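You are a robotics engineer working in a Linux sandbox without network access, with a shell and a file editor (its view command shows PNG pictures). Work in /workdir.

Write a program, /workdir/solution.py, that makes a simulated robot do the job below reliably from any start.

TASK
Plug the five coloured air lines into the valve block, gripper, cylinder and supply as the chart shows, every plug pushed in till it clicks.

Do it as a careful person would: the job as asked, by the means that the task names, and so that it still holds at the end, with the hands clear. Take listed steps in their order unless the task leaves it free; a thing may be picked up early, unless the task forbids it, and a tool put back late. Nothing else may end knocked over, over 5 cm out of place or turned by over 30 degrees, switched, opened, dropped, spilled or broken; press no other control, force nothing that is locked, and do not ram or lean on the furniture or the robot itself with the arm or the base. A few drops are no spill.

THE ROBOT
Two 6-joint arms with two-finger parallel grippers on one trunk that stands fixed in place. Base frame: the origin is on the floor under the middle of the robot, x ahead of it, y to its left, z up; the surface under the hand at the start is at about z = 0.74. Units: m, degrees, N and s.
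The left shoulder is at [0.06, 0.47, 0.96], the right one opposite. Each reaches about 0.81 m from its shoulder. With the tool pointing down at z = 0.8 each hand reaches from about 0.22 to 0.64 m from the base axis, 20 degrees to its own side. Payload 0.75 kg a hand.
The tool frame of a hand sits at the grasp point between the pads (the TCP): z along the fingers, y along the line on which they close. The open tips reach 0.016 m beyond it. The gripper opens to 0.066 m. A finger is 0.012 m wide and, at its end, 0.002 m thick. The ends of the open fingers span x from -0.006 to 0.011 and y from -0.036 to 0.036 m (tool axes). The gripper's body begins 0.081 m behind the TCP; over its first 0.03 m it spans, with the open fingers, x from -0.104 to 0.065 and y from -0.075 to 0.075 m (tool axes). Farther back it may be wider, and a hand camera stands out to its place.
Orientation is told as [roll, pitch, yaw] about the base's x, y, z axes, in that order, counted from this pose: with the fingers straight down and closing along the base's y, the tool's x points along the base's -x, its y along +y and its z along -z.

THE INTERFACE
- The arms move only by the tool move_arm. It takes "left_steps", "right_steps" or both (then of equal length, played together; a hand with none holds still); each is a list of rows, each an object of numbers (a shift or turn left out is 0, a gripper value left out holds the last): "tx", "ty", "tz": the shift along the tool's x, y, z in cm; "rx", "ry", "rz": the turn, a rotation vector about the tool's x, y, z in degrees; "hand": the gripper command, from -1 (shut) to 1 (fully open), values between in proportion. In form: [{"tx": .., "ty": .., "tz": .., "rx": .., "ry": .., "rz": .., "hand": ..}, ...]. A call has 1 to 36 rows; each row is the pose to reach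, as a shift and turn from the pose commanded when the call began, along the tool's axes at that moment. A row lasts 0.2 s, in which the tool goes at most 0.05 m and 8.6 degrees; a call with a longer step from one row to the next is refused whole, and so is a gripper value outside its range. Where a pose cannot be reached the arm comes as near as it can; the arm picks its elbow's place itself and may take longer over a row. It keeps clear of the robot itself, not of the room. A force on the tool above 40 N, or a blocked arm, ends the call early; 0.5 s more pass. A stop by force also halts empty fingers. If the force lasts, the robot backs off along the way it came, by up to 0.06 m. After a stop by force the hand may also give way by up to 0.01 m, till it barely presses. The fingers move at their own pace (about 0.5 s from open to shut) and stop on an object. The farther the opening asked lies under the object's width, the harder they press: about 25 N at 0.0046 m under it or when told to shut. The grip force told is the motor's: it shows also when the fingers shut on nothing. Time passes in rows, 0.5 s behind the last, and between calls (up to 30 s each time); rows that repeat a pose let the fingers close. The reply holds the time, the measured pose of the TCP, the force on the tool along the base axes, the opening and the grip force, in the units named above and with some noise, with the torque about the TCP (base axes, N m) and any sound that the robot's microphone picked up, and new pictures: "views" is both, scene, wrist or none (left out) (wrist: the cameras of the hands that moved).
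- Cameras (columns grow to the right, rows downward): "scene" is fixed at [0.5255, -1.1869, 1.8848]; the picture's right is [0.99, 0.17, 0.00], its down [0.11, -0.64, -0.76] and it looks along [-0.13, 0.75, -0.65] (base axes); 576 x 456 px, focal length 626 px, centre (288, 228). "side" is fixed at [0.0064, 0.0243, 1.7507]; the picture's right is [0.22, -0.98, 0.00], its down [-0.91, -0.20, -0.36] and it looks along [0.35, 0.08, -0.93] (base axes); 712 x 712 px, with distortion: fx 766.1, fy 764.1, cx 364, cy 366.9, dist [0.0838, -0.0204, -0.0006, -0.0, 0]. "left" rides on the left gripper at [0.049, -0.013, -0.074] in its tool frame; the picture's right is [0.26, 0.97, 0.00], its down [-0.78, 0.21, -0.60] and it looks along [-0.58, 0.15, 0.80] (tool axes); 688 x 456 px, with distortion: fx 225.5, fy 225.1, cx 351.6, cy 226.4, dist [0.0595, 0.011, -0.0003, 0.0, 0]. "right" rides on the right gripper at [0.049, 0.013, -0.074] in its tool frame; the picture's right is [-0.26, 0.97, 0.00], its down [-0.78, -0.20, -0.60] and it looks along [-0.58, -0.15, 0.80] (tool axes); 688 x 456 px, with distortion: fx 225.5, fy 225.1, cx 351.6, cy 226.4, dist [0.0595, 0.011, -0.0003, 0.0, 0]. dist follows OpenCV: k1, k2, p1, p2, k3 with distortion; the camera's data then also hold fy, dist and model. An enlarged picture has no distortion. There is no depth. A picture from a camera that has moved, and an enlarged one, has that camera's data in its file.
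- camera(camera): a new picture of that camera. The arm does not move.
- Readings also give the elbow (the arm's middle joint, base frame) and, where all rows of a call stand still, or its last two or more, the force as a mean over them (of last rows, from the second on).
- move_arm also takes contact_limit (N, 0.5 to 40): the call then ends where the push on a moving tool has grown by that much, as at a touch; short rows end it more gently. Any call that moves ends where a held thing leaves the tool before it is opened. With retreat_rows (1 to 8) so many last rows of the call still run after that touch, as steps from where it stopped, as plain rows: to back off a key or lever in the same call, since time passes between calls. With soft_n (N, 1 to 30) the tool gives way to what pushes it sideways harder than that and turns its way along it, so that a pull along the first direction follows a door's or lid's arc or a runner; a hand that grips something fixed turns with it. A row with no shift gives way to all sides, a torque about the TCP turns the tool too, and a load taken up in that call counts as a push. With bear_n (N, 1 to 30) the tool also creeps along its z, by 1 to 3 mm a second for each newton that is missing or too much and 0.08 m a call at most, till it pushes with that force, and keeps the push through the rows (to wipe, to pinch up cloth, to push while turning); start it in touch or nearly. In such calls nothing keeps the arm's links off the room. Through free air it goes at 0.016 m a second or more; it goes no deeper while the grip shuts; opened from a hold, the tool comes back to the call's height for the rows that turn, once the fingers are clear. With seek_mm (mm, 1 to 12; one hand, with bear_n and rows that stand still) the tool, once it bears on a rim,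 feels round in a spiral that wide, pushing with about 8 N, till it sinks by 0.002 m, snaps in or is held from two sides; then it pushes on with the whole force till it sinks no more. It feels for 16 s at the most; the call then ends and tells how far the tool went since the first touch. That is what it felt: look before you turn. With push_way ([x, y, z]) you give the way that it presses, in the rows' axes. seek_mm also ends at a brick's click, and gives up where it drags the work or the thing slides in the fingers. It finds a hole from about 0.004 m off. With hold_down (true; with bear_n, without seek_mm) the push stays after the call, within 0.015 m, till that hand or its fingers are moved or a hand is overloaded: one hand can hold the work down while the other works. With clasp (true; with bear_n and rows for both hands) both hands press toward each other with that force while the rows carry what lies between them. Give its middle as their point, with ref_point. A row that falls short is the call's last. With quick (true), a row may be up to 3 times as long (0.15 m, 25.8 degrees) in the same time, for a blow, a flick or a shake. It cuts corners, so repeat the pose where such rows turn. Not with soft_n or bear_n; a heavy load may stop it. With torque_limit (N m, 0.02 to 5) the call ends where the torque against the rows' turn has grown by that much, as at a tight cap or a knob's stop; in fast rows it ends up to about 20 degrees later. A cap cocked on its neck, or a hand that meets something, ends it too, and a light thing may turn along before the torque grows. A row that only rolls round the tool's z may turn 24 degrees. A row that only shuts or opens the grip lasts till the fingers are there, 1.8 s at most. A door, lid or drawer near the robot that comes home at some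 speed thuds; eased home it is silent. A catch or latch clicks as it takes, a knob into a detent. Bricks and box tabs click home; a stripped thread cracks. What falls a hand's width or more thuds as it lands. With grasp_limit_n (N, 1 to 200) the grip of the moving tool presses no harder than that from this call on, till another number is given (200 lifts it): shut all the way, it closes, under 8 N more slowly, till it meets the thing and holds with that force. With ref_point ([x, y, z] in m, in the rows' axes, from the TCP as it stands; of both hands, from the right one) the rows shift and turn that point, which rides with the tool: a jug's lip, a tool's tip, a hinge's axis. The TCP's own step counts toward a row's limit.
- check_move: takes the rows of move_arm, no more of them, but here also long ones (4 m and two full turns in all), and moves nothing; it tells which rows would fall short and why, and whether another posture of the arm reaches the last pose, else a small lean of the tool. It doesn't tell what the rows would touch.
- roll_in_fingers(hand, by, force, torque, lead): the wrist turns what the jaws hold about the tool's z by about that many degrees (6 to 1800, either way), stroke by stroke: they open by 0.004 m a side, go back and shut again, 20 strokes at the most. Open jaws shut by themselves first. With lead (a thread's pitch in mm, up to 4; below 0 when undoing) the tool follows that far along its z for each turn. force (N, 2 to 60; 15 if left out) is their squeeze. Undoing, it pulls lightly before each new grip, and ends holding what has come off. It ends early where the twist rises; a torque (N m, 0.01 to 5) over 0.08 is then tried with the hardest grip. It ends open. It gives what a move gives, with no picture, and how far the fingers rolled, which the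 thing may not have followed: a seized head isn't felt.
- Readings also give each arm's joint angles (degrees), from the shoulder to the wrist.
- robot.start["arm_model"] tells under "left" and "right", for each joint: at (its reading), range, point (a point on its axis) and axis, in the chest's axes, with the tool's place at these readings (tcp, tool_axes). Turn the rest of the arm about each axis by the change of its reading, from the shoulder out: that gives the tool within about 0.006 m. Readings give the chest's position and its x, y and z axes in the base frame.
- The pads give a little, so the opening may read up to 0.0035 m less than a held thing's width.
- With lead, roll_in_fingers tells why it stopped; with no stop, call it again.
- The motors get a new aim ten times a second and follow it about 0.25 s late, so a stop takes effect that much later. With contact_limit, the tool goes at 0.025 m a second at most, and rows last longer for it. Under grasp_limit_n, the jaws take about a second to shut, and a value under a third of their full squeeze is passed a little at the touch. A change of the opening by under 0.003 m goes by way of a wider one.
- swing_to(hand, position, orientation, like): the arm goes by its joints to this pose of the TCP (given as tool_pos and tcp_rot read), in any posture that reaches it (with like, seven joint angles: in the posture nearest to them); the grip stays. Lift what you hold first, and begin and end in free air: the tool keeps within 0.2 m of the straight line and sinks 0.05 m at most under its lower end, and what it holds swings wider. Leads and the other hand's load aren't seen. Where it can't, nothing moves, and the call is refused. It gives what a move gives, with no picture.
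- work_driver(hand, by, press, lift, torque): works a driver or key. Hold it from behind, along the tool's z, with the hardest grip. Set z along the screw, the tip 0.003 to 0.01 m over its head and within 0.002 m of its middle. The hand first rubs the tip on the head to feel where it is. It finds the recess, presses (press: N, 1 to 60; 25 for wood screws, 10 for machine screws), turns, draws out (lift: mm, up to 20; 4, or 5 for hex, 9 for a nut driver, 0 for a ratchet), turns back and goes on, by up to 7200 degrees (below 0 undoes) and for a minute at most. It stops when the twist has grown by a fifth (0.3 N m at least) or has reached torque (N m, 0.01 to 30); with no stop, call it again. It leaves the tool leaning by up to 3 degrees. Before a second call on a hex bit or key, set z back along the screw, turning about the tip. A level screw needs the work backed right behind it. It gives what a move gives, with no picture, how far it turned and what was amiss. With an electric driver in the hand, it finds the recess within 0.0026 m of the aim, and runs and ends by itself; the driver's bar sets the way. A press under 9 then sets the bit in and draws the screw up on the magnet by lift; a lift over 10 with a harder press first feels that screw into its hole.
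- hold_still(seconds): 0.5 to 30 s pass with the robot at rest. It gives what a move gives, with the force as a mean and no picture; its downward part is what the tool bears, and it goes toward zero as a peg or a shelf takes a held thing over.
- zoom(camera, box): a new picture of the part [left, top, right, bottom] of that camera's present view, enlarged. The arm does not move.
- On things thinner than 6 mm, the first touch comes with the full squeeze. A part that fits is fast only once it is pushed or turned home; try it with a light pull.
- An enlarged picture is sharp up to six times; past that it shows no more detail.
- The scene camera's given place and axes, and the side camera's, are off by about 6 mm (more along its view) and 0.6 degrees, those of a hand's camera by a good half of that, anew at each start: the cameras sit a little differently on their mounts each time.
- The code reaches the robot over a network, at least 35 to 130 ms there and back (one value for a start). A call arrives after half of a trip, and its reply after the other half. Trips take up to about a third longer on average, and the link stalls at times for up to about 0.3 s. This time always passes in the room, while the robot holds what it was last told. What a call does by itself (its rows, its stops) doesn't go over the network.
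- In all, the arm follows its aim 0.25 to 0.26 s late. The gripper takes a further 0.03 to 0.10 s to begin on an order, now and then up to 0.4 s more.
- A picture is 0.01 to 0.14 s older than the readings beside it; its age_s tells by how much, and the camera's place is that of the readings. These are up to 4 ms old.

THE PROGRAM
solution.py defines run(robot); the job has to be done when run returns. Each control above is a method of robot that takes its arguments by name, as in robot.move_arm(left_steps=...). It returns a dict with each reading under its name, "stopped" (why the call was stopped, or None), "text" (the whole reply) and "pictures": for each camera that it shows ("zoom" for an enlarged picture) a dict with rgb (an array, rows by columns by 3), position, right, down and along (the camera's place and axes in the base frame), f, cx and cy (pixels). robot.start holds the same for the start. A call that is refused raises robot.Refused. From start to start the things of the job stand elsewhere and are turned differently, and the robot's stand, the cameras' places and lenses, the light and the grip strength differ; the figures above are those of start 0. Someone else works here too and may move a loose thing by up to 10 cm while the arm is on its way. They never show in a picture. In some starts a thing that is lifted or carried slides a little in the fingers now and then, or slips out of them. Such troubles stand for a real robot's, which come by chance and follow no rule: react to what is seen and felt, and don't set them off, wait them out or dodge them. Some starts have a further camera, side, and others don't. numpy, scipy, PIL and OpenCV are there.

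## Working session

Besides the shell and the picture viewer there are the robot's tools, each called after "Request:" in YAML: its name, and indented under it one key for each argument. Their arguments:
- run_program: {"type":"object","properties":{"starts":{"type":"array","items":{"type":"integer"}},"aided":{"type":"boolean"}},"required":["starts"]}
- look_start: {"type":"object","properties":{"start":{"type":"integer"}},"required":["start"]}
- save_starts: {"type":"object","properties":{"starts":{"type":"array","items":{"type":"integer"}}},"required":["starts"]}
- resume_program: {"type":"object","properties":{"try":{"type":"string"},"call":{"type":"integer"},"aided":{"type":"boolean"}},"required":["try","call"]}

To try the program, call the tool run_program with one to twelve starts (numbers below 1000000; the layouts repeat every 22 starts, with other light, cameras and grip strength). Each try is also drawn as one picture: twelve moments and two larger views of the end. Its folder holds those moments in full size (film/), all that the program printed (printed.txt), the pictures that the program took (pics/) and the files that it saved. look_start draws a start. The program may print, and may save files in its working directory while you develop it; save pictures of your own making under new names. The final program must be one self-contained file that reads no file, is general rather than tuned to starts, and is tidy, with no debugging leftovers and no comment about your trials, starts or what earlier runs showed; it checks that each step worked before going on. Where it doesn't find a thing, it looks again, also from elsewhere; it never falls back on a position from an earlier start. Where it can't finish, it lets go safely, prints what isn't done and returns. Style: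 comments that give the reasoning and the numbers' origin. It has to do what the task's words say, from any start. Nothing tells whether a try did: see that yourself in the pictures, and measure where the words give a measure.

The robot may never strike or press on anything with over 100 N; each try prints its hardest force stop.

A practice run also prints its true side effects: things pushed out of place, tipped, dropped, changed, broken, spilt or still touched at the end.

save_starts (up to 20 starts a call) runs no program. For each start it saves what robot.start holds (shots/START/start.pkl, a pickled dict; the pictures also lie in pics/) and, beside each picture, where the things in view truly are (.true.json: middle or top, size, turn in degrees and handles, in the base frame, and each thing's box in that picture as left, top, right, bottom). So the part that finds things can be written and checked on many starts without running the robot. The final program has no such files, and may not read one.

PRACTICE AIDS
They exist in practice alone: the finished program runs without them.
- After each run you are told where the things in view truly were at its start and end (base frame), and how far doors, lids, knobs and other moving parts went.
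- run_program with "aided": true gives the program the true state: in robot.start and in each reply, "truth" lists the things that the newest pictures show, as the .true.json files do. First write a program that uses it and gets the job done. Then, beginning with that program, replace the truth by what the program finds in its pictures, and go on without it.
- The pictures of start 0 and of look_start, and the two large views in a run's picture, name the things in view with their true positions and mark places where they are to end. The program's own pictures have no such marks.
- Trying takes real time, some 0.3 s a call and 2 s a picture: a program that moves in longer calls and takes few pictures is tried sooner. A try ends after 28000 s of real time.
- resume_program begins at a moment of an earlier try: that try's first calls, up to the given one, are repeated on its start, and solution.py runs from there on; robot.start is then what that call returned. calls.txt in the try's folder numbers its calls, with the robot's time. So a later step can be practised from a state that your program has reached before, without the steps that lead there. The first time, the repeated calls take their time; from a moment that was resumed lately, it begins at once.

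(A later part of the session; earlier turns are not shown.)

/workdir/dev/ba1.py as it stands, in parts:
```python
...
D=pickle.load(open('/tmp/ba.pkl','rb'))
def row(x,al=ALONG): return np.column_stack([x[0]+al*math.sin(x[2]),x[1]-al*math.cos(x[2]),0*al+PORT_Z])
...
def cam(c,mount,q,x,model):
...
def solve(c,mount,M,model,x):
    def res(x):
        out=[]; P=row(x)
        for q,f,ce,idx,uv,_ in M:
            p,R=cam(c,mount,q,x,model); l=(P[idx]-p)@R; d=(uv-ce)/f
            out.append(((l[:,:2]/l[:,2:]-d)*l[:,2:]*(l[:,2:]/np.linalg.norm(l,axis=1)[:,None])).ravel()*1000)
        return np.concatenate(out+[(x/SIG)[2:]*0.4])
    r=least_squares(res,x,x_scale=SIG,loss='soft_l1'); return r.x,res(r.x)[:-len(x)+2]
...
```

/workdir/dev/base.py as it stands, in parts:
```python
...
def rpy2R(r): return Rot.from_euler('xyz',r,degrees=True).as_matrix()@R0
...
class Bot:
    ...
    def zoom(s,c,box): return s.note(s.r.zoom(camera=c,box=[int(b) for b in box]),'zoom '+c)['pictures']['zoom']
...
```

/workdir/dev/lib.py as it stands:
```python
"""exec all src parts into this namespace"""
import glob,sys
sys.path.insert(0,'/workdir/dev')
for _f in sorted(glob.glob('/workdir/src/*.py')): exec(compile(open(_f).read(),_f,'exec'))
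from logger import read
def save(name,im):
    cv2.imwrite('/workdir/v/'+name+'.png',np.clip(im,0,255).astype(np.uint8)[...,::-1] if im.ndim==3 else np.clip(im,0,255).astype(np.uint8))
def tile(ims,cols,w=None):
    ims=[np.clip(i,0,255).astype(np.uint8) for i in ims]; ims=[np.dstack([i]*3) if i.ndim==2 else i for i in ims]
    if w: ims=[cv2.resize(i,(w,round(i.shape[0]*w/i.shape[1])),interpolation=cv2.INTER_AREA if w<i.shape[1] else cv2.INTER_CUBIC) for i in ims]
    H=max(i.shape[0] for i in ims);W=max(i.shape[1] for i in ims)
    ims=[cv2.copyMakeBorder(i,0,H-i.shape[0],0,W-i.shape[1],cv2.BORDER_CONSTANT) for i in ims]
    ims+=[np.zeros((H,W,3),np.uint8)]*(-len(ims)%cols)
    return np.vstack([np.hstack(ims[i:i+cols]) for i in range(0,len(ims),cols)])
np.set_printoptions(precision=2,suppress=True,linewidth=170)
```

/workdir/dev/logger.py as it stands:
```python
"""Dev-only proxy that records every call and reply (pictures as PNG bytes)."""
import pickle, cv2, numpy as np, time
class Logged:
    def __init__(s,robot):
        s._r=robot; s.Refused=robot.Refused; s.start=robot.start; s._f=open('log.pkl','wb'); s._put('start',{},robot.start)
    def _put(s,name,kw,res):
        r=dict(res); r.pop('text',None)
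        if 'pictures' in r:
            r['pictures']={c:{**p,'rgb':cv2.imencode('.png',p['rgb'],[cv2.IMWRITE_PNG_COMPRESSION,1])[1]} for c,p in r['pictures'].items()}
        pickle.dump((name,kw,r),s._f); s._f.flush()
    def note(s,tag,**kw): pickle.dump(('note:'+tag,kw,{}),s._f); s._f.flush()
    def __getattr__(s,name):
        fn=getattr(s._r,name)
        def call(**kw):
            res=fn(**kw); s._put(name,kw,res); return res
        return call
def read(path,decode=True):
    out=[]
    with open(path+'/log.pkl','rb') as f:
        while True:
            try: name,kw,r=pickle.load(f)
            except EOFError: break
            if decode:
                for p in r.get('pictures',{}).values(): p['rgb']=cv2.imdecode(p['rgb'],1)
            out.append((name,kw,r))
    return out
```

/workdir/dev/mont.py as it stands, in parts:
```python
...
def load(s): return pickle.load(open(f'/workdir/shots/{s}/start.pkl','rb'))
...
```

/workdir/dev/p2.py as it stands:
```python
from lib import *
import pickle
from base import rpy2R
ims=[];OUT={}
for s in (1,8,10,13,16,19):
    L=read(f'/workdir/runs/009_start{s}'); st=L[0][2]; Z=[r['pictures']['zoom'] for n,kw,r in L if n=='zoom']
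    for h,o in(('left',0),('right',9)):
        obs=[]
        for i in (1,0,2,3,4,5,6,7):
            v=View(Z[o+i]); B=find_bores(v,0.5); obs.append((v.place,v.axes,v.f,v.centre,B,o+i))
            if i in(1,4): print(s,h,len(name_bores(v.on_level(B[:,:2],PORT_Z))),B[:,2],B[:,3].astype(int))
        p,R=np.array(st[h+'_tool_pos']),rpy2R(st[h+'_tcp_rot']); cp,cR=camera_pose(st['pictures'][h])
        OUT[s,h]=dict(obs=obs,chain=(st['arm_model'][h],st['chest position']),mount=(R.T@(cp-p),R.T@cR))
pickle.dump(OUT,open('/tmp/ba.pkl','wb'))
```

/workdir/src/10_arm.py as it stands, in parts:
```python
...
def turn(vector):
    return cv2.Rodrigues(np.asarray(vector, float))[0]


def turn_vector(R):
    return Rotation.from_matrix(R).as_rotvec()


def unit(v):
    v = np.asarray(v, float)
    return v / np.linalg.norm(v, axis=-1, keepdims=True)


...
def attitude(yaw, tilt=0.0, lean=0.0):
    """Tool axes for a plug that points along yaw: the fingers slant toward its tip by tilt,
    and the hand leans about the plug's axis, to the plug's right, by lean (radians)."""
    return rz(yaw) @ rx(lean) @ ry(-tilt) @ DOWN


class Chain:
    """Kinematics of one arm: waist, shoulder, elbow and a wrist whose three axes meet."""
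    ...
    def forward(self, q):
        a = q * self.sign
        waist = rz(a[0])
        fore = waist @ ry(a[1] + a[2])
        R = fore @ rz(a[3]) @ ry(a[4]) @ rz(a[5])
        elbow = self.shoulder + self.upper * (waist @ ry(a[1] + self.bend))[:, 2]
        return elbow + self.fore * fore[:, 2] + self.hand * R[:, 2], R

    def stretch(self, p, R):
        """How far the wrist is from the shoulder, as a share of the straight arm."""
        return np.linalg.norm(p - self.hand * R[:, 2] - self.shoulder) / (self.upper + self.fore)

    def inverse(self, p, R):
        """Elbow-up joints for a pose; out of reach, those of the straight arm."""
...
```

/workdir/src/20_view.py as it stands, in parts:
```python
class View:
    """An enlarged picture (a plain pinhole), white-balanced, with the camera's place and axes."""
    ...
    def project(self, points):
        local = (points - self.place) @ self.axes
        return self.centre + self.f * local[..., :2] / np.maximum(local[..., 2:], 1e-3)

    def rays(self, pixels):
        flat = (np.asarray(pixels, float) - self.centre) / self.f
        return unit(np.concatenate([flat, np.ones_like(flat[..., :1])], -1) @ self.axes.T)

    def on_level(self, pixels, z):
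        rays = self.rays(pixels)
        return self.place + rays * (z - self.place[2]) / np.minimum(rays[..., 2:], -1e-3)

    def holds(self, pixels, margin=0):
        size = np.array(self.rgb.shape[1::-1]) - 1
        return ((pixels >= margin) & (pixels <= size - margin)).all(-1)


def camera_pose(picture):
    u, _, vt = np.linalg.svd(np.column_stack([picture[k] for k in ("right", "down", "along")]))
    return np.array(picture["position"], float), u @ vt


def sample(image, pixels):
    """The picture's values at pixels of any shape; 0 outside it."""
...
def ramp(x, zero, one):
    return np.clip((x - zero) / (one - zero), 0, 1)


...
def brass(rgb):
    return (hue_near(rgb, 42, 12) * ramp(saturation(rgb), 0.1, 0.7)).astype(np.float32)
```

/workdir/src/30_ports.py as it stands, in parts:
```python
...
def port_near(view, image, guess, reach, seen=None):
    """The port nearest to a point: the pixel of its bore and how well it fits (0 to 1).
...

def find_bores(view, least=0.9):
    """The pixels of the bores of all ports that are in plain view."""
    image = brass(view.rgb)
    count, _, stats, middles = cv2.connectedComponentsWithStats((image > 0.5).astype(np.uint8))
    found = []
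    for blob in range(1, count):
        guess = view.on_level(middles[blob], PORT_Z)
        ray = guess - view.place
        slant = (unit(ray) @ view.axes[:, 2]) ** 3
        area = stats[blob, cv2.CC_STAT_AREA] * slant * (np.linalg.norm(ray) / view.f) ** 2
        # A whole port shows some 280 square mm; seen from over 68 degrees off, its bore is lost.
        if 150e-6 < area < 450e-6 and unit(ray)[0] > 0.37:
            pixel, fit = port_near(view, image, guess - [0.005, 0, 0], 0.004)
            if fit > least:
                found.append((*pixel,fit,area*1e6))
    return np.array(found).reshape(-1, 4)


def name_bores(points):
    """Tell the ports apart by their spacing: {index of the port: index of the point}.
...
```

View /workdir/v/a.png

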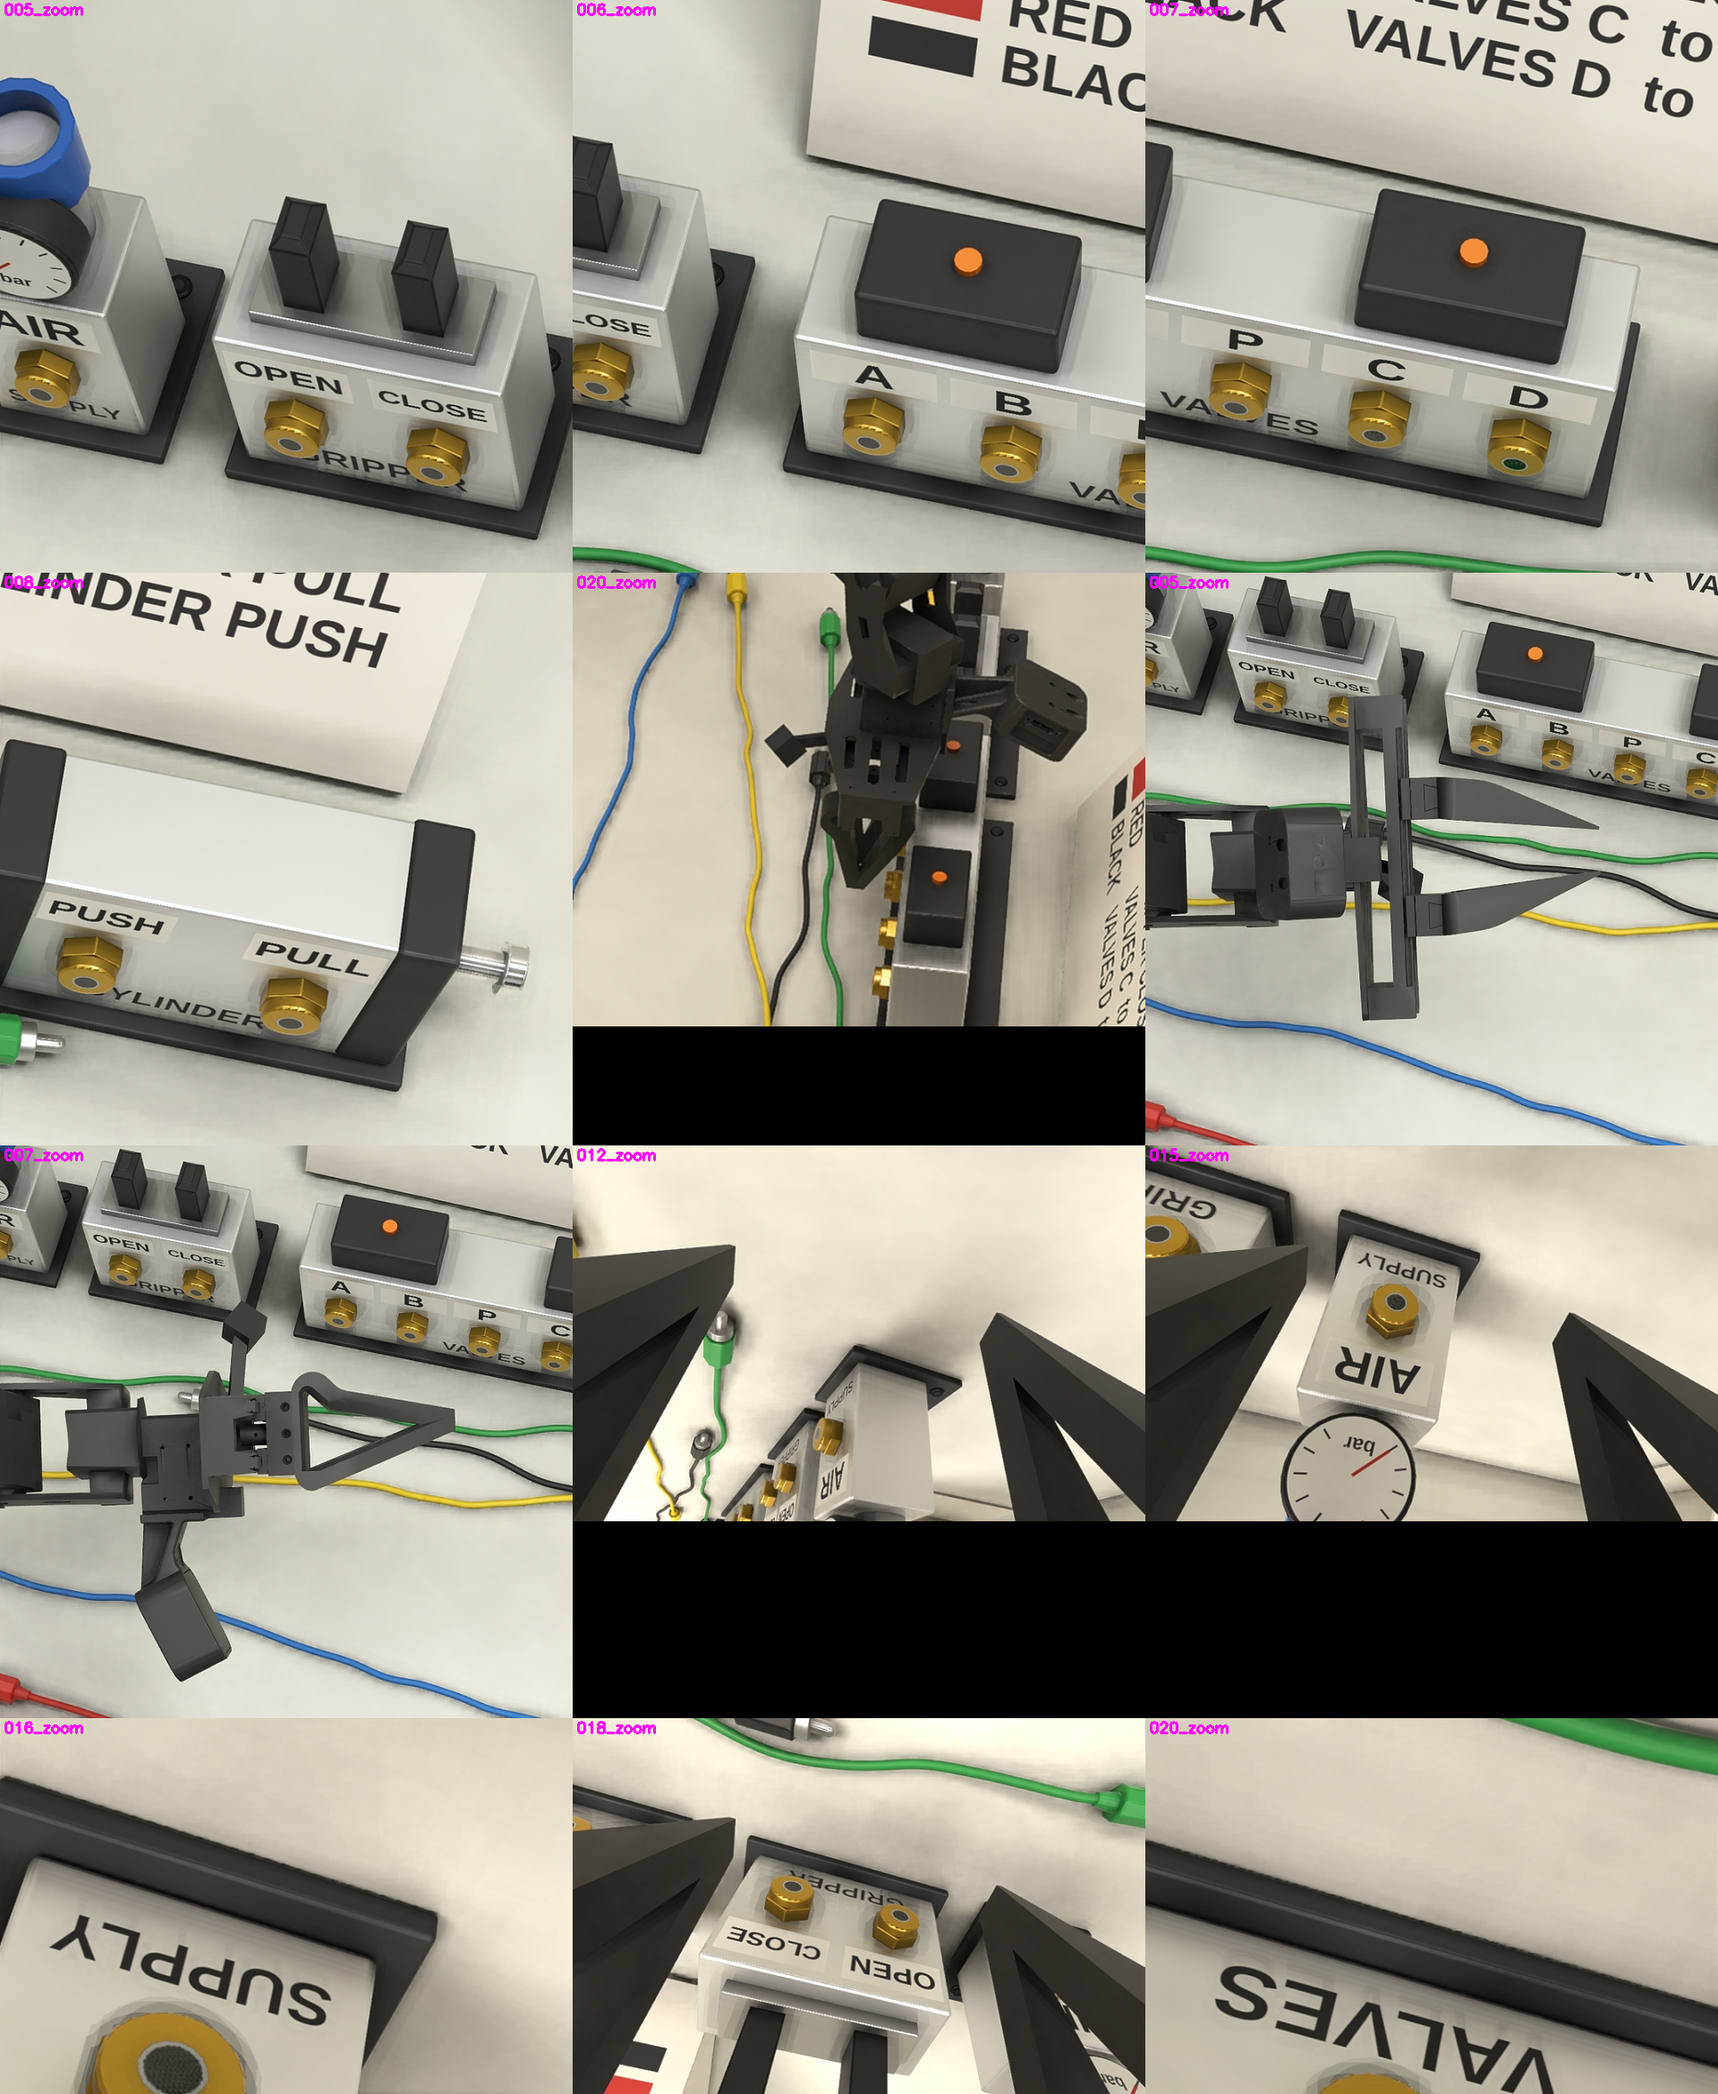

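```bash
cd /workdir/dev && cat > p3.py <<'E'
src=open('ba1.py').read().split('ALL={}')[0]; exec(src)
ALL=pickle.load(open('/tmp/ba2.pkl','rb'))
from scipy.optimize import minimize
items=[]; dev=[[] for _ in range(10)]; masks={}
for s in (1,8,10,13,16,19):
    L=read(f'/workdir/runs/009_start{s}'); Z=[r['pictures']['zoom'] for n,kw,r in L if n=='zoom']
    for h in('left','right'):
        if (s,h) in((13,'left'),(16,'right')): continue
        M,x=ALL[s,h]; d=D[s,h]; c=Chain(d['chain'][0],np.array(d['chain'][1]))
        for q,f,ce,idx,uv,zi in M:
            v=View(Z[zi],*cam(c,d['mount'],q,x,'jrs')); P=row(x)[idx]
            r=v.rays(uv); t=((P-v.place)*r).sum(1); e=v.place+r*t[:,None]-P
            for k,ee in zip(idx,e): dev[k].append(ee[1])
            for p,pt in zip(P,t):
                if pt<0.22 and (s,h) in((1,'left'),(8,'left'),(10,'left'),(19,'left'),(19,'right'),(13,'right')): items.append((v,brass(v.rgb),p))
print([f'{np.median(d)*1000:.2f}({len(d)})' for d in dev],len(items))
items=items[::max(1,len(items)//12)]
def f(g):
    G[:]=g/1000
    return -np.mean([port_near(v,im,p,0.002)[1] for v,im,p in items])
g0=np.array(G)*1000; print(f(g0))
r=minimize(f,g0,method='Nelder-Mead',options=dict(maxfev=220,initial_simplex=np.vstack([g0,g0-np.eye(6)*0.7]))); print(r.x,r.fun)
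E
time python p3.py
```

```text
['-0.15(25)', '-0.03(35)', '-0.24(40)', '0.21(44)', '0.10(43)', '0.04(44)', '-0.01(41)', '-0.02(43)', '-0.06(38)', '-0.04(31)'] 8
-0.92115169018507
[7.93 8.6  4.08 9.64 4.04 0.88] -0.9608842134475708
real	0m21.316s
user	0m21.105s
sys	0m0.205s
```

```bash
cd /workdir/dev && sed -i 's/^G = .*/G = [0.008, 0.0088, 0.004, 0.0095, 0.0038, 0.0008]/' ../src/30_ports.py && python p2.py >/dev/null && python ba1.py | grep -v '^    ' && cat > p4.py <<'E'
src=open('ba1.py').read().split('ALL={}')[0]; exec(src)
ALL=pickle.load(open('/tmp/ba2.pkl','rb'))
ims=[];DATA=[]
for s in (1,8,10,13,16,19):
    L=read(f'/workdir/runs/009_start{s}'); Z=[];W=[]
    for n,kw,r in L:
        if 'left_width' in r: last=r
        if n=='zoom': Z.append(r['pictures']['zoom']); W.append(last)
    for h,o in(('left',0),('right',9)):
        if (s,h) in((13,'left'),(16,'right')): continue
        M,x=ALL[s,h]; m=D[s,h]['mount']
        wide=np.max([Z[o+i]['rgb'].max(2)/np.percentile(Z[o+i]['rgb'].max(2),80) for i in(0,1,3,4,5,6,7)],0)
        nar=Z[o+8]['rgb'].max(2)/np.percentile(Z[o+8]['rgb'].max(2),90)
        DATA.append((s,h,m,x[9:12],x[12:15],wide,Z[o],W[o][h+'_width'],nar,Z[o+8],W[o+8][h+'_width']))
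        if s in(1,8,19): ims+=[wide*200,nar*200]
        print(s,h,W[o][h+'_width'],W[o+8][h+'_width'],m[0]*1000,x[9:12]*1000,np.degrees(turn_vector(m[1])))
pickle.dump(DATA,open('/tmp/fing.pkl','wb'))
save('a',tile(ims,4,480))
E
python p4.py
```

```text
1 left n=37 r:2.00 w:2.52 rw:0.97 j:0.24 jr:0.22 jrz:0.22 js:0.22 jrs:0.17 jrwsz:0.14
1 right n=54 r:3.92 w:4.63 rw:3.10 j:0.25 jr:0.22 jrz:0.21 js:0.23 jrs:0.21 jrwsz:0.18
8 left n=33 r:0.99 w:3.72 rw:0.71 j:0.33 jr:0.33 jrz:0.33 js:0.26 jrs:0.20 jrwsz:0.16
8 right n=37 r:4.72 w:5.05 rw:3.72 j:0.24 jr:0.20 jrz:0.17 js:0.20 jrs:0.18 jrwsz:0.15
10 left n=53 r:2.14 w:2.71 rw:0.85 j:0.43 jr:0.27 jrz:0.26 js:0.32 jrs:0.25 jrwsz:0.21
10 right n=29 r:5.24 w:6.85 rw:2.90 j:0.26 jr:0.13 jrz:0.12 js:0.18 jrs:0.10 jrwsz:0.09
13 left n=16 r:3.10 w:4.49 rw:2.85 j:0.66 jr:0.14 jrz:0.14 js:0.33 jrs:0.14 jrwsz:0.13
13 right n=34 r:2.78 w:3.47 rw:3.38 j:0.45 jr:0.34 jrz:0.29 js:0.29 jrs:0.22 jrwsz:0.16
16 left n=41 r:2.15 w:3.26 rw:1.18 j:0.42 jr:0.29 jrz:0.28 js:0.26 jrs:0.22 jrwsz:0.19
16 right n=20 r:3.71 w:4.10 rw:1.58 j:0.21 jr:0.18 jrz:0.16 js:0.19 jrs:0.15 jrwsz:0.15
19 left n=45 r:3.53 w:2.71 rw:1.88 j:0.49 jr:0.46 jrz:0.29 js:0.37 jrs:0.30 jrwsz:0.17
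19 right n=25 r:5.04 w:5.14 rw:1.90 j:0.20 jr:0.19 jrz:0.18 js:0.17 jrs:0.16 jrwsz:0.12
1 left 0.0659 0.0258 [ 48.38 -14.61 -72.94] [-3.13  0.9   1.22] [-31.11 -23.91  72.38]
1 right 0.0659 0.0259 [ 48.08  13.04 -73.63] [ 2.44 -1.85  1.36] [-25.72 -33.26 100.71]
8 left 0.0659 0.0261 [ 49.01 -14.12 -73.03] [ 3.5   4.63 -2.13] [-31.15 -24.07  72.44]
8 right 0.0658 0.026 [ 48.07  12.78 -73.72] [3.55 1.46 1.81] [-25.64 -33.39 100.81]
10 left 0.0657 0.0259 [ 47.91 -11.59 -72.83] [ 3.14 -0.    0.71] [-31.08 -23.94  72.4 ]
10 right 0.0661 0.0262 [ 48.9   12.94 -73.86] [ 1.41  1.3  -0.42] [-25.66 -33.39 100.69]
13 right 0.0661 0.0257 [ 48.64  13.05 -74.03] [-4.95  3.8   1.75] [-25.6  -33.26 100.77]
16 left 0.0662 0.0258 [ 49.94 -12.35 -72.89] [ 3.3   2.93 -0.1 ] [-31.17 -23.88  72.56]
19 left 0.066 0.0258 [ 49.84 -13.37 -73.08] [ 2.94  0.62 -4.42] [-31.08 -23.98  72.38]
19 right 0.066 0.0262 [ 48.27  12.62 -73.76] [ 2.59 -1.17 -2.75] [-25.61 -33.42 100.74]
```

View /workdir/v/a.png

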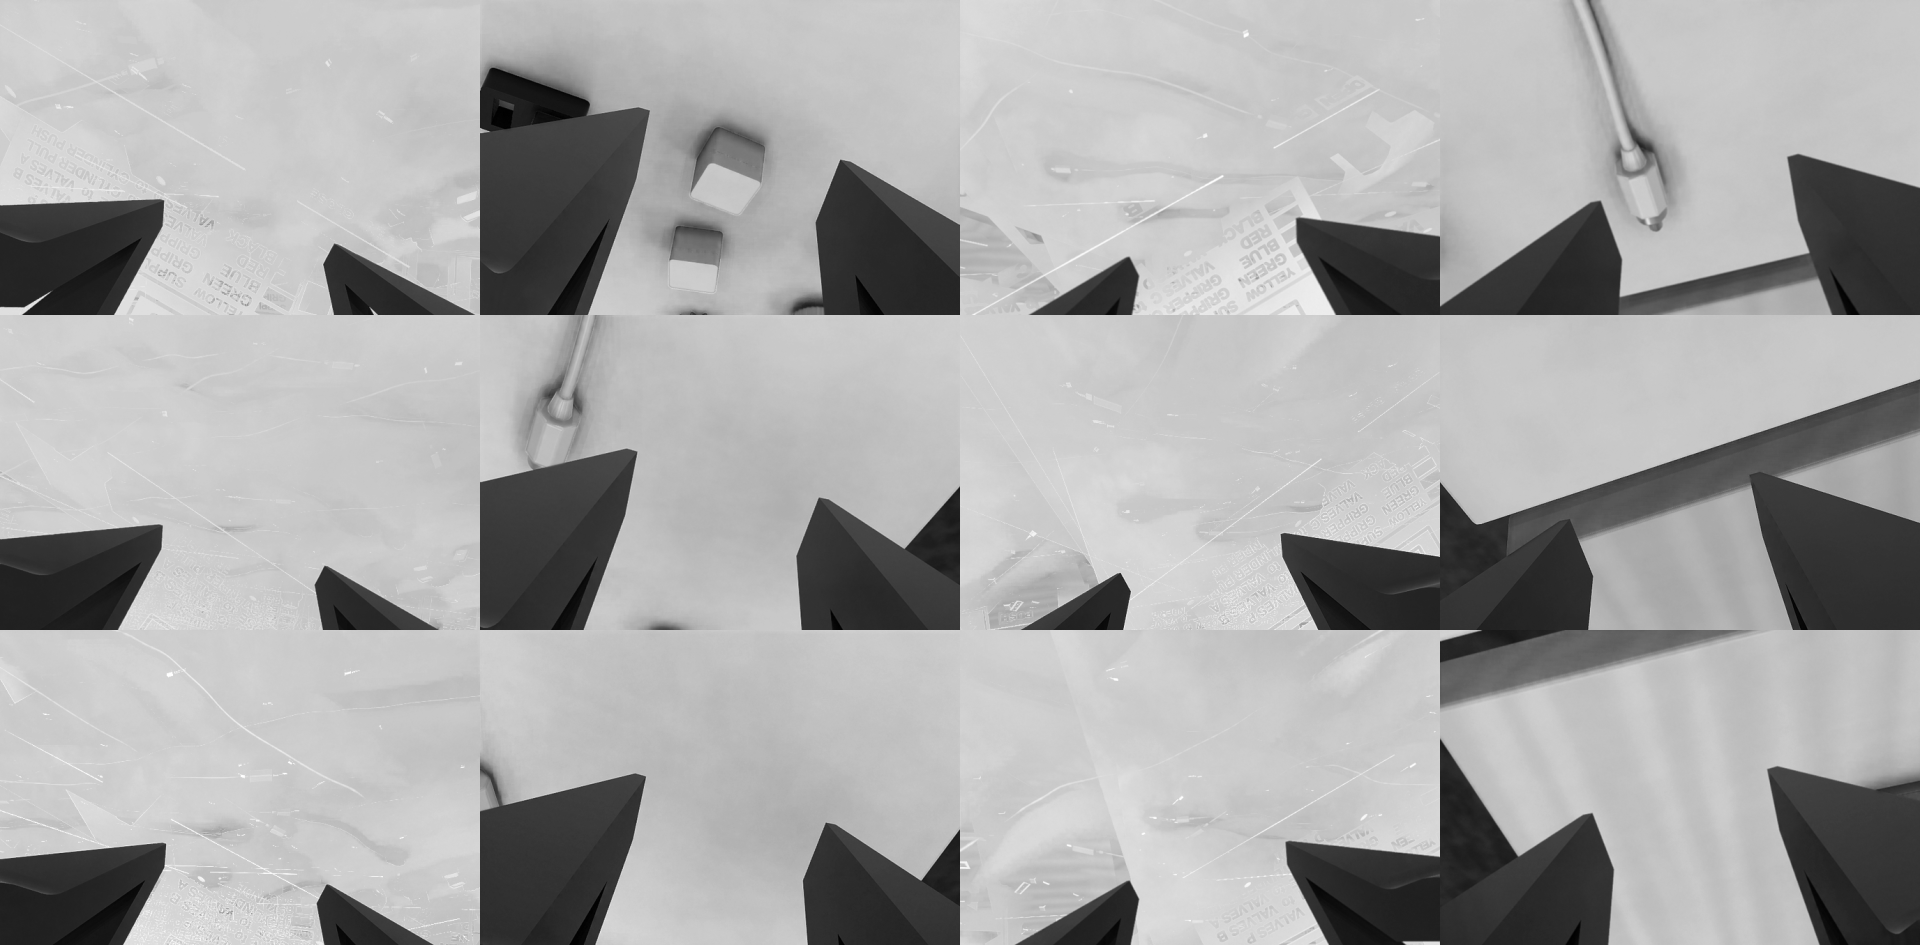

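```bash
cd /workdir/dev && cat > p5.py <<'E'
from lib import *
import pickle
from base import rpy2R
for s in (1,10):
    L=read(f'/workdir/runs/009_start{s}',False); k=0
    for n,kw,r in L:
        if 'left_width' in r: last=r
        pic=r.get('pictures',{}).get('zoom' if n=='zoom' else 'left')
        if pic and k<5:
            p,R=np.array(last['left_tool_pos']),rpy2R(last['left_tcp_rot']); cp,cR=camera_pose(pic); print(s,n,R.T@(cp-p)*1000); k+=1
DATA=pickle.load(open('/tmp/fing.pkl','rb'))
def verts(g,w,sg):
    xb,xf,zt,th,yi,Xb,Xf,r,o,Xb2,Xf2=g; H=0.04
    V=np.array([[xb,yi,zt],[xf,yi,zt],[xb,yi+th,zt],[xf,yi+th,zt],[Xb,r,zt-H],[Xf,r,zt-H],[Xb2,o,zt-H],[Xf2,o,zt-H]])
    V[:,1]=sg*(V[:,1]+w/2); return V
def contour(m):
    m=cv2.resize(m.astype(np.float32),None,fx=2,fy=2); b=(m<0.6).astype(np.uint8)
    C=[(c[::6,0]-0.5)/2 for c in cv2.findContours(b,cv2.RETR_EXTERNAL,cv2.CHAIN_APPROX_NONE)[0] if len(c)>300]
    C=np.vstack(C); return C[(C[:,0]>2)&(C[:,0]<685)&(C[:,1]<449)&(C[:,1]>2)]
items=[]
for i,(s,h,m,t,rr,wide,pw,ww,nar,pn,wn) in enumerate(DATA):
    items.append((i,contour(wide),pw,0.066))
    if (s,h) in((19,'left'),(19,'right'),(8,'left'),(1,'right')): items.append((i,contour(nar),pn,0.026))
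def dist(g,t,it):
    i,C,pic,w=it; m=DATA[i][2]; out=[]
    for sg in(1,-1):
        l=(verts(g,w,sg)-m[0]-t)@m[1]; uv=np.array([pic['cx'],pic['cy']])+pic['f']*l[:,:2]/l[:,2:]
        H=uv[cv2.convexHull(uv.astype(np.float32),returnPoints=False)[:,0]]; e=unit(np.roll(H,-1,0)-H); n=np.c_[e[:,1],-e[:,0]]
        out.append((C@n.T-(H*n).sum(1)).max(1))
    return np.min(out,0)/pic['f']*95
g=np.array([5.5,-5.5,16,2,0,13,-21,4,20,13,-21])/1000; T=np.array([d[3] for d in DATA]); x=np.r_[g,T.ravel()]
for it in range(3):
    sel=[np.abs(dist(x[:11],x[11:].reshape(-1,3)[a[0]],a))<[5,1.5,0.6][it] for a in items]
    def res(x):
        t=x[11:].reshape(-1,3)
        return np.concatenate([dist(x[:11],t[a[0]],a)[k] for a,k in zip(items,sel)]+[(t-T).ravel()*1000*0.3,(x[:11]-g)*30])
    r=least_squares(res,x,loss='soft_l1',f_scale=0.2,x_scale=0.001,max_nfev=30); x=r.x
    print(x[:11]*1000,np.median(np.abs(r.fun)),np.mean(np.concatenate(sel)))
for d,t in zip(DATA,x[11:].reshape(-1,3)): print(d[0],d[1],t*1000,(t-d[3])*1000)
E
python p5.py
```

```text
1 start [ 48.38 -14.61 -72.94]
1 zoom [ 47.82 -14.68 -72.41]
1 zoom [ 48.68 -14.61 -72.47]
1 zoom [ 48.73 -14.48 -72.17]
1 zoom [ 48.37 -14.8  -72.47]
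10 start [ 47.91 -11.59 -72.83]
10 zoom [ 48.15 -11.73 -73.16]
10 zoom [ 48.36 -11.58 -72.68]
10 zoom [ 48.41 -11.46 -72.38]
10 zoom [ 48.38 -11.65 -73.02]
[  9.05  -0.93  14.72   1.64  -0.28  13.   -15.33   3.81  21.57  15.94 -21.  ] 0.09182798280563889 0.7269150052465897
[  9.    -0.9   14.77   1.5   -0.27  13.   -15.8    3.9   21.66  15.96 -21.  ] 0.08614694512450066 0.8111227701993704
[  8.97  -0.91  14.75   1.49  -0.27  13.   -15.84   3.89  21.44  16.03 -21.  ] 0.07524468562419963 0.7838405036726128
1 left [-3.67  2.15  0.12] [-0.53  1.25 -1.1 ]
1 right [ 3.29 -2.64  1.93] [ 0.85 -0.79  0.57]
8 left [ 0.96  2.78 -2.09] [-2.54 -1.85  0.03]
8 right [ 3.72  2.74 -0.21] [ 0.17  1.28 -2.03]
10 left [ 3.61 -1.71  0.84] [ 0.47 -1.71  0.12]
10 right [1.48 1.5  0.76] [0.07 0.2  1.18]
13 right [-2.88  4.41  5.25] [2.07 0.61 3.5 ]
16 left [ 0.09  1.83 -1.99] [-3.21 -1.11 -1.89]
19 left [ 0.89  0.72 -1.86] [-2.05  0.1   2.56]
19 right [ 3.15 -0.18 -4.53] [ 0.57  0.99 -1.78]
```

```bash
cd /workdir && git init -q . 2>/dev/null; printf 'runs\nshots\npics\nv\nstart0\n__pycache__\n' > .gitignore
python - <<'E'
import re
s=open('/workdir/src/20_view.py').read()
s+='''

def fit_outline(sights, parts, start, doubt, reaches):
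    """Fit convex solids to their outlines in pictures.

    sights: (view, image that is 1 on the solids, image that is 0 where they may be hidden);
    parts(x): each solid's corners; start and doubt: x as expected, and how far off it may be;
    reaches: how far from the outline an edge is sought, round by round (m).
    Gives x and the share of the visible outline that lies on an edge."""
    x, share = np.array(start, float), 0.0
    for reach in reaches:
        solids = parts(x)
        nudged = [parts(x + 0.01 * step) for step in np.diag(doubt)]
        slopes, misses, weights, shown = [], [], [], []
        for view, image, seen in sights:
            for k, corners in enumerate(solids):
                pixels = view.project(corners)
                moves = np.stack([view.project(other[k]) - pixels for other in nudged], -1) / 0.01
                pixel = ((corners.mean(0) - view.place) @ view.axes[:, 2]) / view.f    # its size, m
                a = cv2.convexHull(pixels.astype(np.float32), returnPoints=False)[:, 0]
                b = np.roll(a, -1)
                ends = np.concatenate([[0], np.cumsum(np.linalg.norm(pixels[b] - pixels[a], axis=1))])
                walk = np.linspace(0, ends[-1], int(np.clip(ends[-1] * pixel / 0.0008, 8, 400)), endpoint=False)
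                side = np.searchsorted(ends, walk, "right") - 1
                a, b, t = a[side], b[side], ((walk - ends[side]) / np.diff(ends)[side])[:, None]
                points = (1 - t) * pixels[a] + t * pixels[b]
                outward = unit(pixels[b] - pixels[a]) @ [[0, -1], [1, 0]]
                span = np.arange(-int(reach / pixel) - 4, int(reach / pixel) + 5)
                probes = points[:, None] + outward[:, None] * span[:, None]
                clear = view.holds(probes, 1) * (1 if seen is None else sample(seen, probes))
                clear = ndimage.minimum_filter1d(clear, 5) > 0.5
                fall = -5 * ndimage.gaussian_filter1d(sample(image, probes), 1.5, order=1) * clear
                peak = np.clip((fall * np.exp(-0.7 * (span * pixel / reach) ** 2)).argmax(1), 1, len(span) - 2)
                before, top, after = (fall[np.arange(len(peak)), peak + i] for i in (-1, 0, 1))
                between = np.clip(0.5 * (after - before) / np.maximum(2 * top - before - after, 1e-6), -1, 1)
                slopes.append(np.einsum("ni,nij->nj", outward, (1 - t[..., None]) * moves[a] + t[..., None] * moves[b]) * pixel)
                misses.append((span[peak] + between) * pixel)
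                weights.append(ramp(top, 0.15, 0.5))
                shown.append(clear[:, len(span) // 2] * (k == 0))
        slopes, misses, weights, shown = map(np.concatenate, (slopes, misses, weights, shown))
        # Stray edges lose their say as the fit moves off them. Points along an edge err together,
        # so each counts only to 1 mm, though an edge is sharp to a fifth of that.
        step = np.zeros(len(x))
        for scale in (1.0, 0.6, 0.4, 0.25, 0.25):
            left = misses - slopes @ step
            trust = weights / (1 + (left / max(scale * reach, 0.0002)) ** 2) ** 2 / 0.001 ** 2
            step = np.linalg.solve((slopes.T * trust) @ slopes + np.eye(len(x)),
                                   (slopes.T * trust) @ misses - (x - start) / doubt)
        x += step * doubt
        share = (shown * weights * ramp(np.abs(misses - slopes @ step), 0.001, 0.0004)).sum() / max(shown.sum(), 20)
    return x, share
'''
open('/workdir/src/20_view.py','w').write(s)
E
cat > src/25_hand.py <<'E'

OPEN = 0.066
TIP = np.array([0.004, 0.0, 0.0148])    # the middle of the fingers' ends, in the tool frame


def finger(width, side):
    """Corners of one finger's last 55 mm in the tool frame, as fitted to its outline."""
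    corners = np.array([[9.0, -0.3, 14.8], [-0.9, -0.3, 14.8], [9.0, 1.2, 14.8], [-0.9, 1.2, 14.8],
                        [17.0, 5.5, -40.2], [-21.4, 5.5, -40.2], [18.7, 29.0, -40.2], [-21.4, 29.0, -40.2]]) / 1000
    return (corners + [0, width / 2, 0]) * [1, side, 1]


def uncovered(view, solids, margin=0.0008):
    """An image that is 0 where these convex solids, or the margin round them, hide the scene."""
    mask = np.ones(view.rgb.shape[:2], np.float32)
    for corners in solids:
        hull = cv2.convexHull(np.round(view.project(corners)).astype(np.int32))
        cv2.fillConvexPoly(mask, hull, 0)
        cv2.polylines(mask, [hull], True, 0, 1 + int(2 * margin * view.f / 0.09))    # 0.09 m from the lens
    return mask


class Stopped(Exception):
    """A move in what should be free air met something."""


class Arm:
    """One arm with its camera. Poses are true ones: the readings' errors are taken out."""

    def __init__(self, robot, side):
        self.robot, self.side = robot, side
        self.own = 1 if side == "left" else -1      # toward its own side of the table, along y
        self.chain = Chain(robot.start["arm_model"][side], np.array(robot.start["chest position"]))
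        p, R = self.read(robot.start)
        place, axes = camera_pose(robot.start["pictures"][side])
        self.mount = R.T @ (place - p), R.T @ axes  # the camera in the tool frame, as told
        self.mount_shift = np.zeros(3)
        self.errors = np.zeros(len(ERROR_SIZES))
        self.aim = self.joints.copy()               # the joints of the commanded pose

    def read(self, reply):
        p = np.array(reply[self.side + "_tool_pos"])
        R = Rotation.from_euler("xyz", reply[self.side + "_tcp_rot"], degrees=True).as_matrix() @ DOWN
        self.joints = self.chain.inverse(p, R)      # finer than the joint angles told
        self.width = reply[self.side + "_width"]
        self.force = np.array(reply[self.side + "_ft_force"])
        return p, R

    def bent(self, joints, errors):
        """How far the links truly are from these joint readings: an offset, and sag under gravity."""
        a = joints * self.chain.sign
        fore = self.chain.fore * math.sin(a[1] + a[2])
        upper = self.chain.upper * math.sin(a[1] + self.chain.bend)
        down = -(ry(a[1] + a[2]) @ rz(a[3]))[2]
        hand = np.cross(ry(a[4])[:, 2], down)
        load = np.array([0, upper + fore, fore, hand[2], hand[1], 0])
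        return (errors[:6] + errors[6:12] * load) * self.chain.sign

    def pose(self, joints=None, errors=None):
        joints = self.joints if joints is None else joints
        return self.chain.forward(joints + self.bent(joints, self.errors if errors is None else errors))

    def joints_for(self, p, R):
        joints = self.chain.inverse(p, R)
        return joints - self.bent(joints, self.errors)

    def camera(self, joints=None, errors=None):
        errors = self.errors if errors is None else errors
        p, R = self.pose(joints, errors)
        return p + R @ (self.mount[0] + self.mount_shift), R @ turn(errors[12:]) @ self.mount[1]

    def look(self, box):
        """An enlarged picture; box is as for the left hand's camera, and mirrored for the right."""
        if self.own < 0:
            middle = self.robot.start["pictures"][self.side]["cx"]
            box = [2 * middle - box[2], box[1], 2 * middle - box[0], box[3]]
        picture = self.robot.zoom(camera=self.side, box=[int(b) for b in box])["pictures"]["zoom"]
        place, axes = camera_pose(picture)
        R = axes @ self.mount[1].T
        self.joints = self.chain.inverse(place - R @ self.mount[0], R)    # the arm creeps a little after a move
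        view = View(picture, *self.camera())
        view.joints, view.tool = self.joints, self.pose()
        p, R = view.tool
        view.seen = uncovered(view, [finger(self.width, side) @ R.T + p for side in (1, -1)])
        return view

    def lag(self, joints):
        """How far the command leads each joint when that turns down and when it turns up.

        Friction holds a joint till its command is this far ahead (degrees, from the readings);
        the shoulder also hangs under its command, the more the farther it reaches."""
        p, R = self.chain.forward(joints)
        reach = np.linalg.norm((p - self.chain.hand * R[:, 2] - self.chain.shoulder)[:2])
        return np.radians([-0.17, -2.4 * reach, -0.5, -0.25, -0.33, -0.2]), np.radians([0.17, 0.45, 0.5, 0.25, 0.33, 0.2])

    def follow(self, path, width=None, may_stop=False, **options):
        """Run through these joint readings, a row each, leading every joint by its friction."""
        path = np.array(path)
        travel = np.abs(np.diff(np.vstack([self.joints, path]), axis=0)).sum(0)
        far = travel > math.radians(1.5)
        lead, last, aims = self.aim - self.joints, self.joints, []
        for joints in path:
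            down, up = self.lag(joints)
            way = np.where(np.abs(joints - last) > math.radians(0.03), np.sign(joints - last), 0)
            # On a short way a joint that has needed more lead than that keeps it.
            lead = np.where(way > 0, np.where(far, up, np.maximum(lead, up)),
                            np.where(way < 0, np.where(far, down, np.minimum(lead, down)), lead))
            last = np.where(way != 0, joints, last)
            aims.append(joints + lead)
        reply = self.command(aims, width, **options)
        if reply["stopped"] and not may_stop:
            raise Stopped(reply["stopped"])
        # The commanded pose is never told, so long moves pull its estimate toward the known lag.
        if not reply["stopped"]:
            self.aim += 0.4 * far * (self.joints + lead - self.aim)
        return reply

    def command(self, aims, width=None, **options):
        """Send the commanded joints as rows, split where a row would be over 50 mm or 8.6 degrees."""
        poses, last = [], self.aim
        for aim in aims:
            (p0, R0), (p1, R1) = self.chain.forward(last), self.chain.forward(aim)
            count = int(max(np.linalg.norm(p1 - p0) / 0.045, np.linalg.norm(turn_vector(R0.T @ R1)) / math.radians(7.8))) + 1
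            poses += list(np.linspace(last, aim, count + 1)[1:])
            last = aim
        heard = []
        for first in range(0, len(poses), 36):
            p0, R0 = self.chain.forward(self.aim)
            rows = []
            for self.aim in poses[first:first + 36]:
                p, R = self.chain.forward(self.aim)
                step = [*(100 * (p - p0) @ R0), *np.degrees(turn_vector(R0.T @ R))]
                rows.append(dict(zip(("tx", "ty", "tz", "rx", "ry", "rz"), map(float, step))))
                if width is not None:
                    rows[-1]["hand"] = float(np.clip(2 * width / OPEN - 1, -1, 1))
            reply = self.robot.move_arm(**{self.side + "_steps": rows}, **options)
            self.read(reply)
            heard.append(reply.get("heard", ""))
            if "now the measured one" in reply["text"]:
                self.aim = self.joints.copy()
            if reply["stopped"]:
                break
        return {"stopped": reply["stopped"], "heard": " ".join(heard)}

    def swing(self, p, R, **options):
        """By the joints, which keeps within reach all the way; both ends must be high and clear."""
        goal = self.joints_for(p, R)
        return self.follow(self.joints + eased(self.rows_to(p, R, 0.04))[:, None] * (goal - self.joints), **options)

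    def rows_to(self, p, R, step):
        p0, R0 = self.pose()
        return int(max(np.linalg.norm(p - p0) / step, np.linalg.norm(turn_vector(R0.T @ R)) / math.radians(7))) + 1

    def slide(self, p, R, step=0.02, **options):
        """In a straight line."""
        p0, R0 = self.pose()
        twist = turn_vector(R0.T @ R)
        return self.follow([self.joints_for(p0 + t * (p - p0), R0 @ turn(t * twist))
                            for t in eased(self.rows_to(p, R, step))], **options)

    def settle(self, p, R, within=0.0008, **options):
        """Slide to a pose and make up for what the arm falls short; gives the distance left."""
        for _ in range(4):
            self.slide(p, R, **options)
            left = np.linalg.norm(self.pose()[0] - p)
            if left < within:
                break
        return left


def eased(count):
    """Shares of the way for so many rows, the last split in two so that the arm arrives gently."""
    return np.append(np.arange(1, count), [count - 0.3, count]) / count


# What the readings may be off by (radians): six joint offsets, six sags per unit of load, and
# the camera's three turns on its mount.
ERROR_SIZES = np.radians([0.4, 0.6, 0.8, 2.5, 2.5, 2.5, 1e-3, 1.5, 1.5, 0.7, 0.7, 1e-3, 0.4, 0.4, 0.4])
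E
cat > solution.py <<'E'
import sys; sys.path.insert(0,'/workdir/dev')
from lib import *
from logger import Logged
d=math.radians; WIDE=[121,0,581,215]
def run(robot):
    robot=Logged(robot); A=[Arm(robot,h) for h in('left','right')]; rng=np.random.default_rng(1)
    truth={}
    def see(r):
        for t in r.get('truth',[]):
            if 'plug' in t['name']: truth[t['name'],round(t['centre'][1],2)]=t
    see(robot.start)
    def go(a,p,R,**kw):
        q0=a.joints.copy(); aim0=a.aim.copy(); a.swing(np.array(p),R,**kw); robot.note('move',h=a.side,q0=q0,q1=a.joints_for(np.array(p),R),q=a.joints,aim=a.aim)
    def look(a,tag,box=WIDE):
        v=a.look(box); robot.note('look',h=a.side,what=tag,q=v.joints,width=a.width); return v
    def ok(a,p,R):
        q=a.chain.inverse(p,R); return a.chain.stretch(p,R)<0.96 and (q>a.chain.range[:,0]+0.1).all() and (q<a.chain.range[:,1]-0.1).all() and q[4]>0.25
    for a in A: go(a,[0.25,0.45*a.own,1.05],attitude(0,0))
    for a in A:
        m=a.own
        go(a,[0.32,0.14*m,1.04],attitude(-m*d(15),d(36))); v=look(a,'row'); B=find_bores(v,0.85)[:,:2]; P=v.on_level(B,PORT_Z); nm=name_bores(P)
        k=np.array(list(nm)); Q=P[list(nm.values())]; x0=Q[:,0].mean(); y0=(Q[:,1]+ALONG[k]).mean(); print(a.side,len(B),list(nm),round(x0,3),round(y0,3))
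        ports=np.c_[0*ALONG+x0,y0-ALONG,0*ALONG+PORT_Z]
        for x,t in((0.385,-10),(0.40,16)):
            go(a,[x,0.22*m,1.09+(t>0)*0.01],attitude(-m*d(15),d(t))); look(a,'survey',[161,0,541,215])
        n=0
        while n<14:
            p=np.array([x0-rng.uniform(0.07,0.24),m*rng.uniform(-0.05,0.42),rng.uniform(0.87,0.98)]); R=attitude(d(rng.uniform(-95,95)),d(rng.uniform(0,40)),d(rng.uniform(-30,30)))
            if not ok(a,p,R): continue
            v.place,v.axes=a.camera(a.joints_for(p,R)); uv=v.project(ports)
            if (v.holds(uv,30)&(sample(v.seen,uv+[0,25])>0.9)&(unit(ports-v.place)[:,0]>0.45)&(np.linalg.norm(ports-v.place,axis=1)<0.36)).sum()<3: continue
            p0,R0=a.pose(); go(a,p0+[-0.01,0,max(0,0.96-p0[2])],R0) if ok(a,p0+[-0.01,0,max(0,0.96-p0[2])],R0) and p0[2]<0.95 else 0
            go(a,p,R); look(a,'calib'); n+=1
        n=0
        for t in truth.values():
            c=np.array(t['centre'])
            if c[1]*m<0.03 or c[0]>x0-0.03 or n>=4: continue
            yaw=m*d(90); R=attitude(yaw,d(20),m*d(15)*(c[0]>x0-0.08)); fw=rz(yaw)[:,0]
            p1=c-0.10*R[:,2]+0.03*fw+0.03*R[:,1]*m; p2=c-0.065*R[:,2]
            if not(ok(a,p1,R) and ok(a,p2,R)): continue
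            go(a,[0.35,0.25*m,0.97],attitude(yaw,d(20)))
            go(a,p1,R); look(a,'hover1',[221,20,481,200]); a.slide(p2,R); look(a,'hover2',[261,80,441,210]); robot.note('plug',t=t); n+=1
            a.slide(p1,R)
        go(a,[0.25,0.45*m,1.05],attitude(0,0))
E
sed -i 's/^def find_bores(view, least=0.9)/def find_bores(view, least=0.88)/; s/if 150e-6 < area < 450e-6/if 110e-6 < area < 350e-6/' src/30_ports.py; git add -A >/dev/null; git commit -qm wip
```

```text
bash: git: command not found
bash: git: command not found
```

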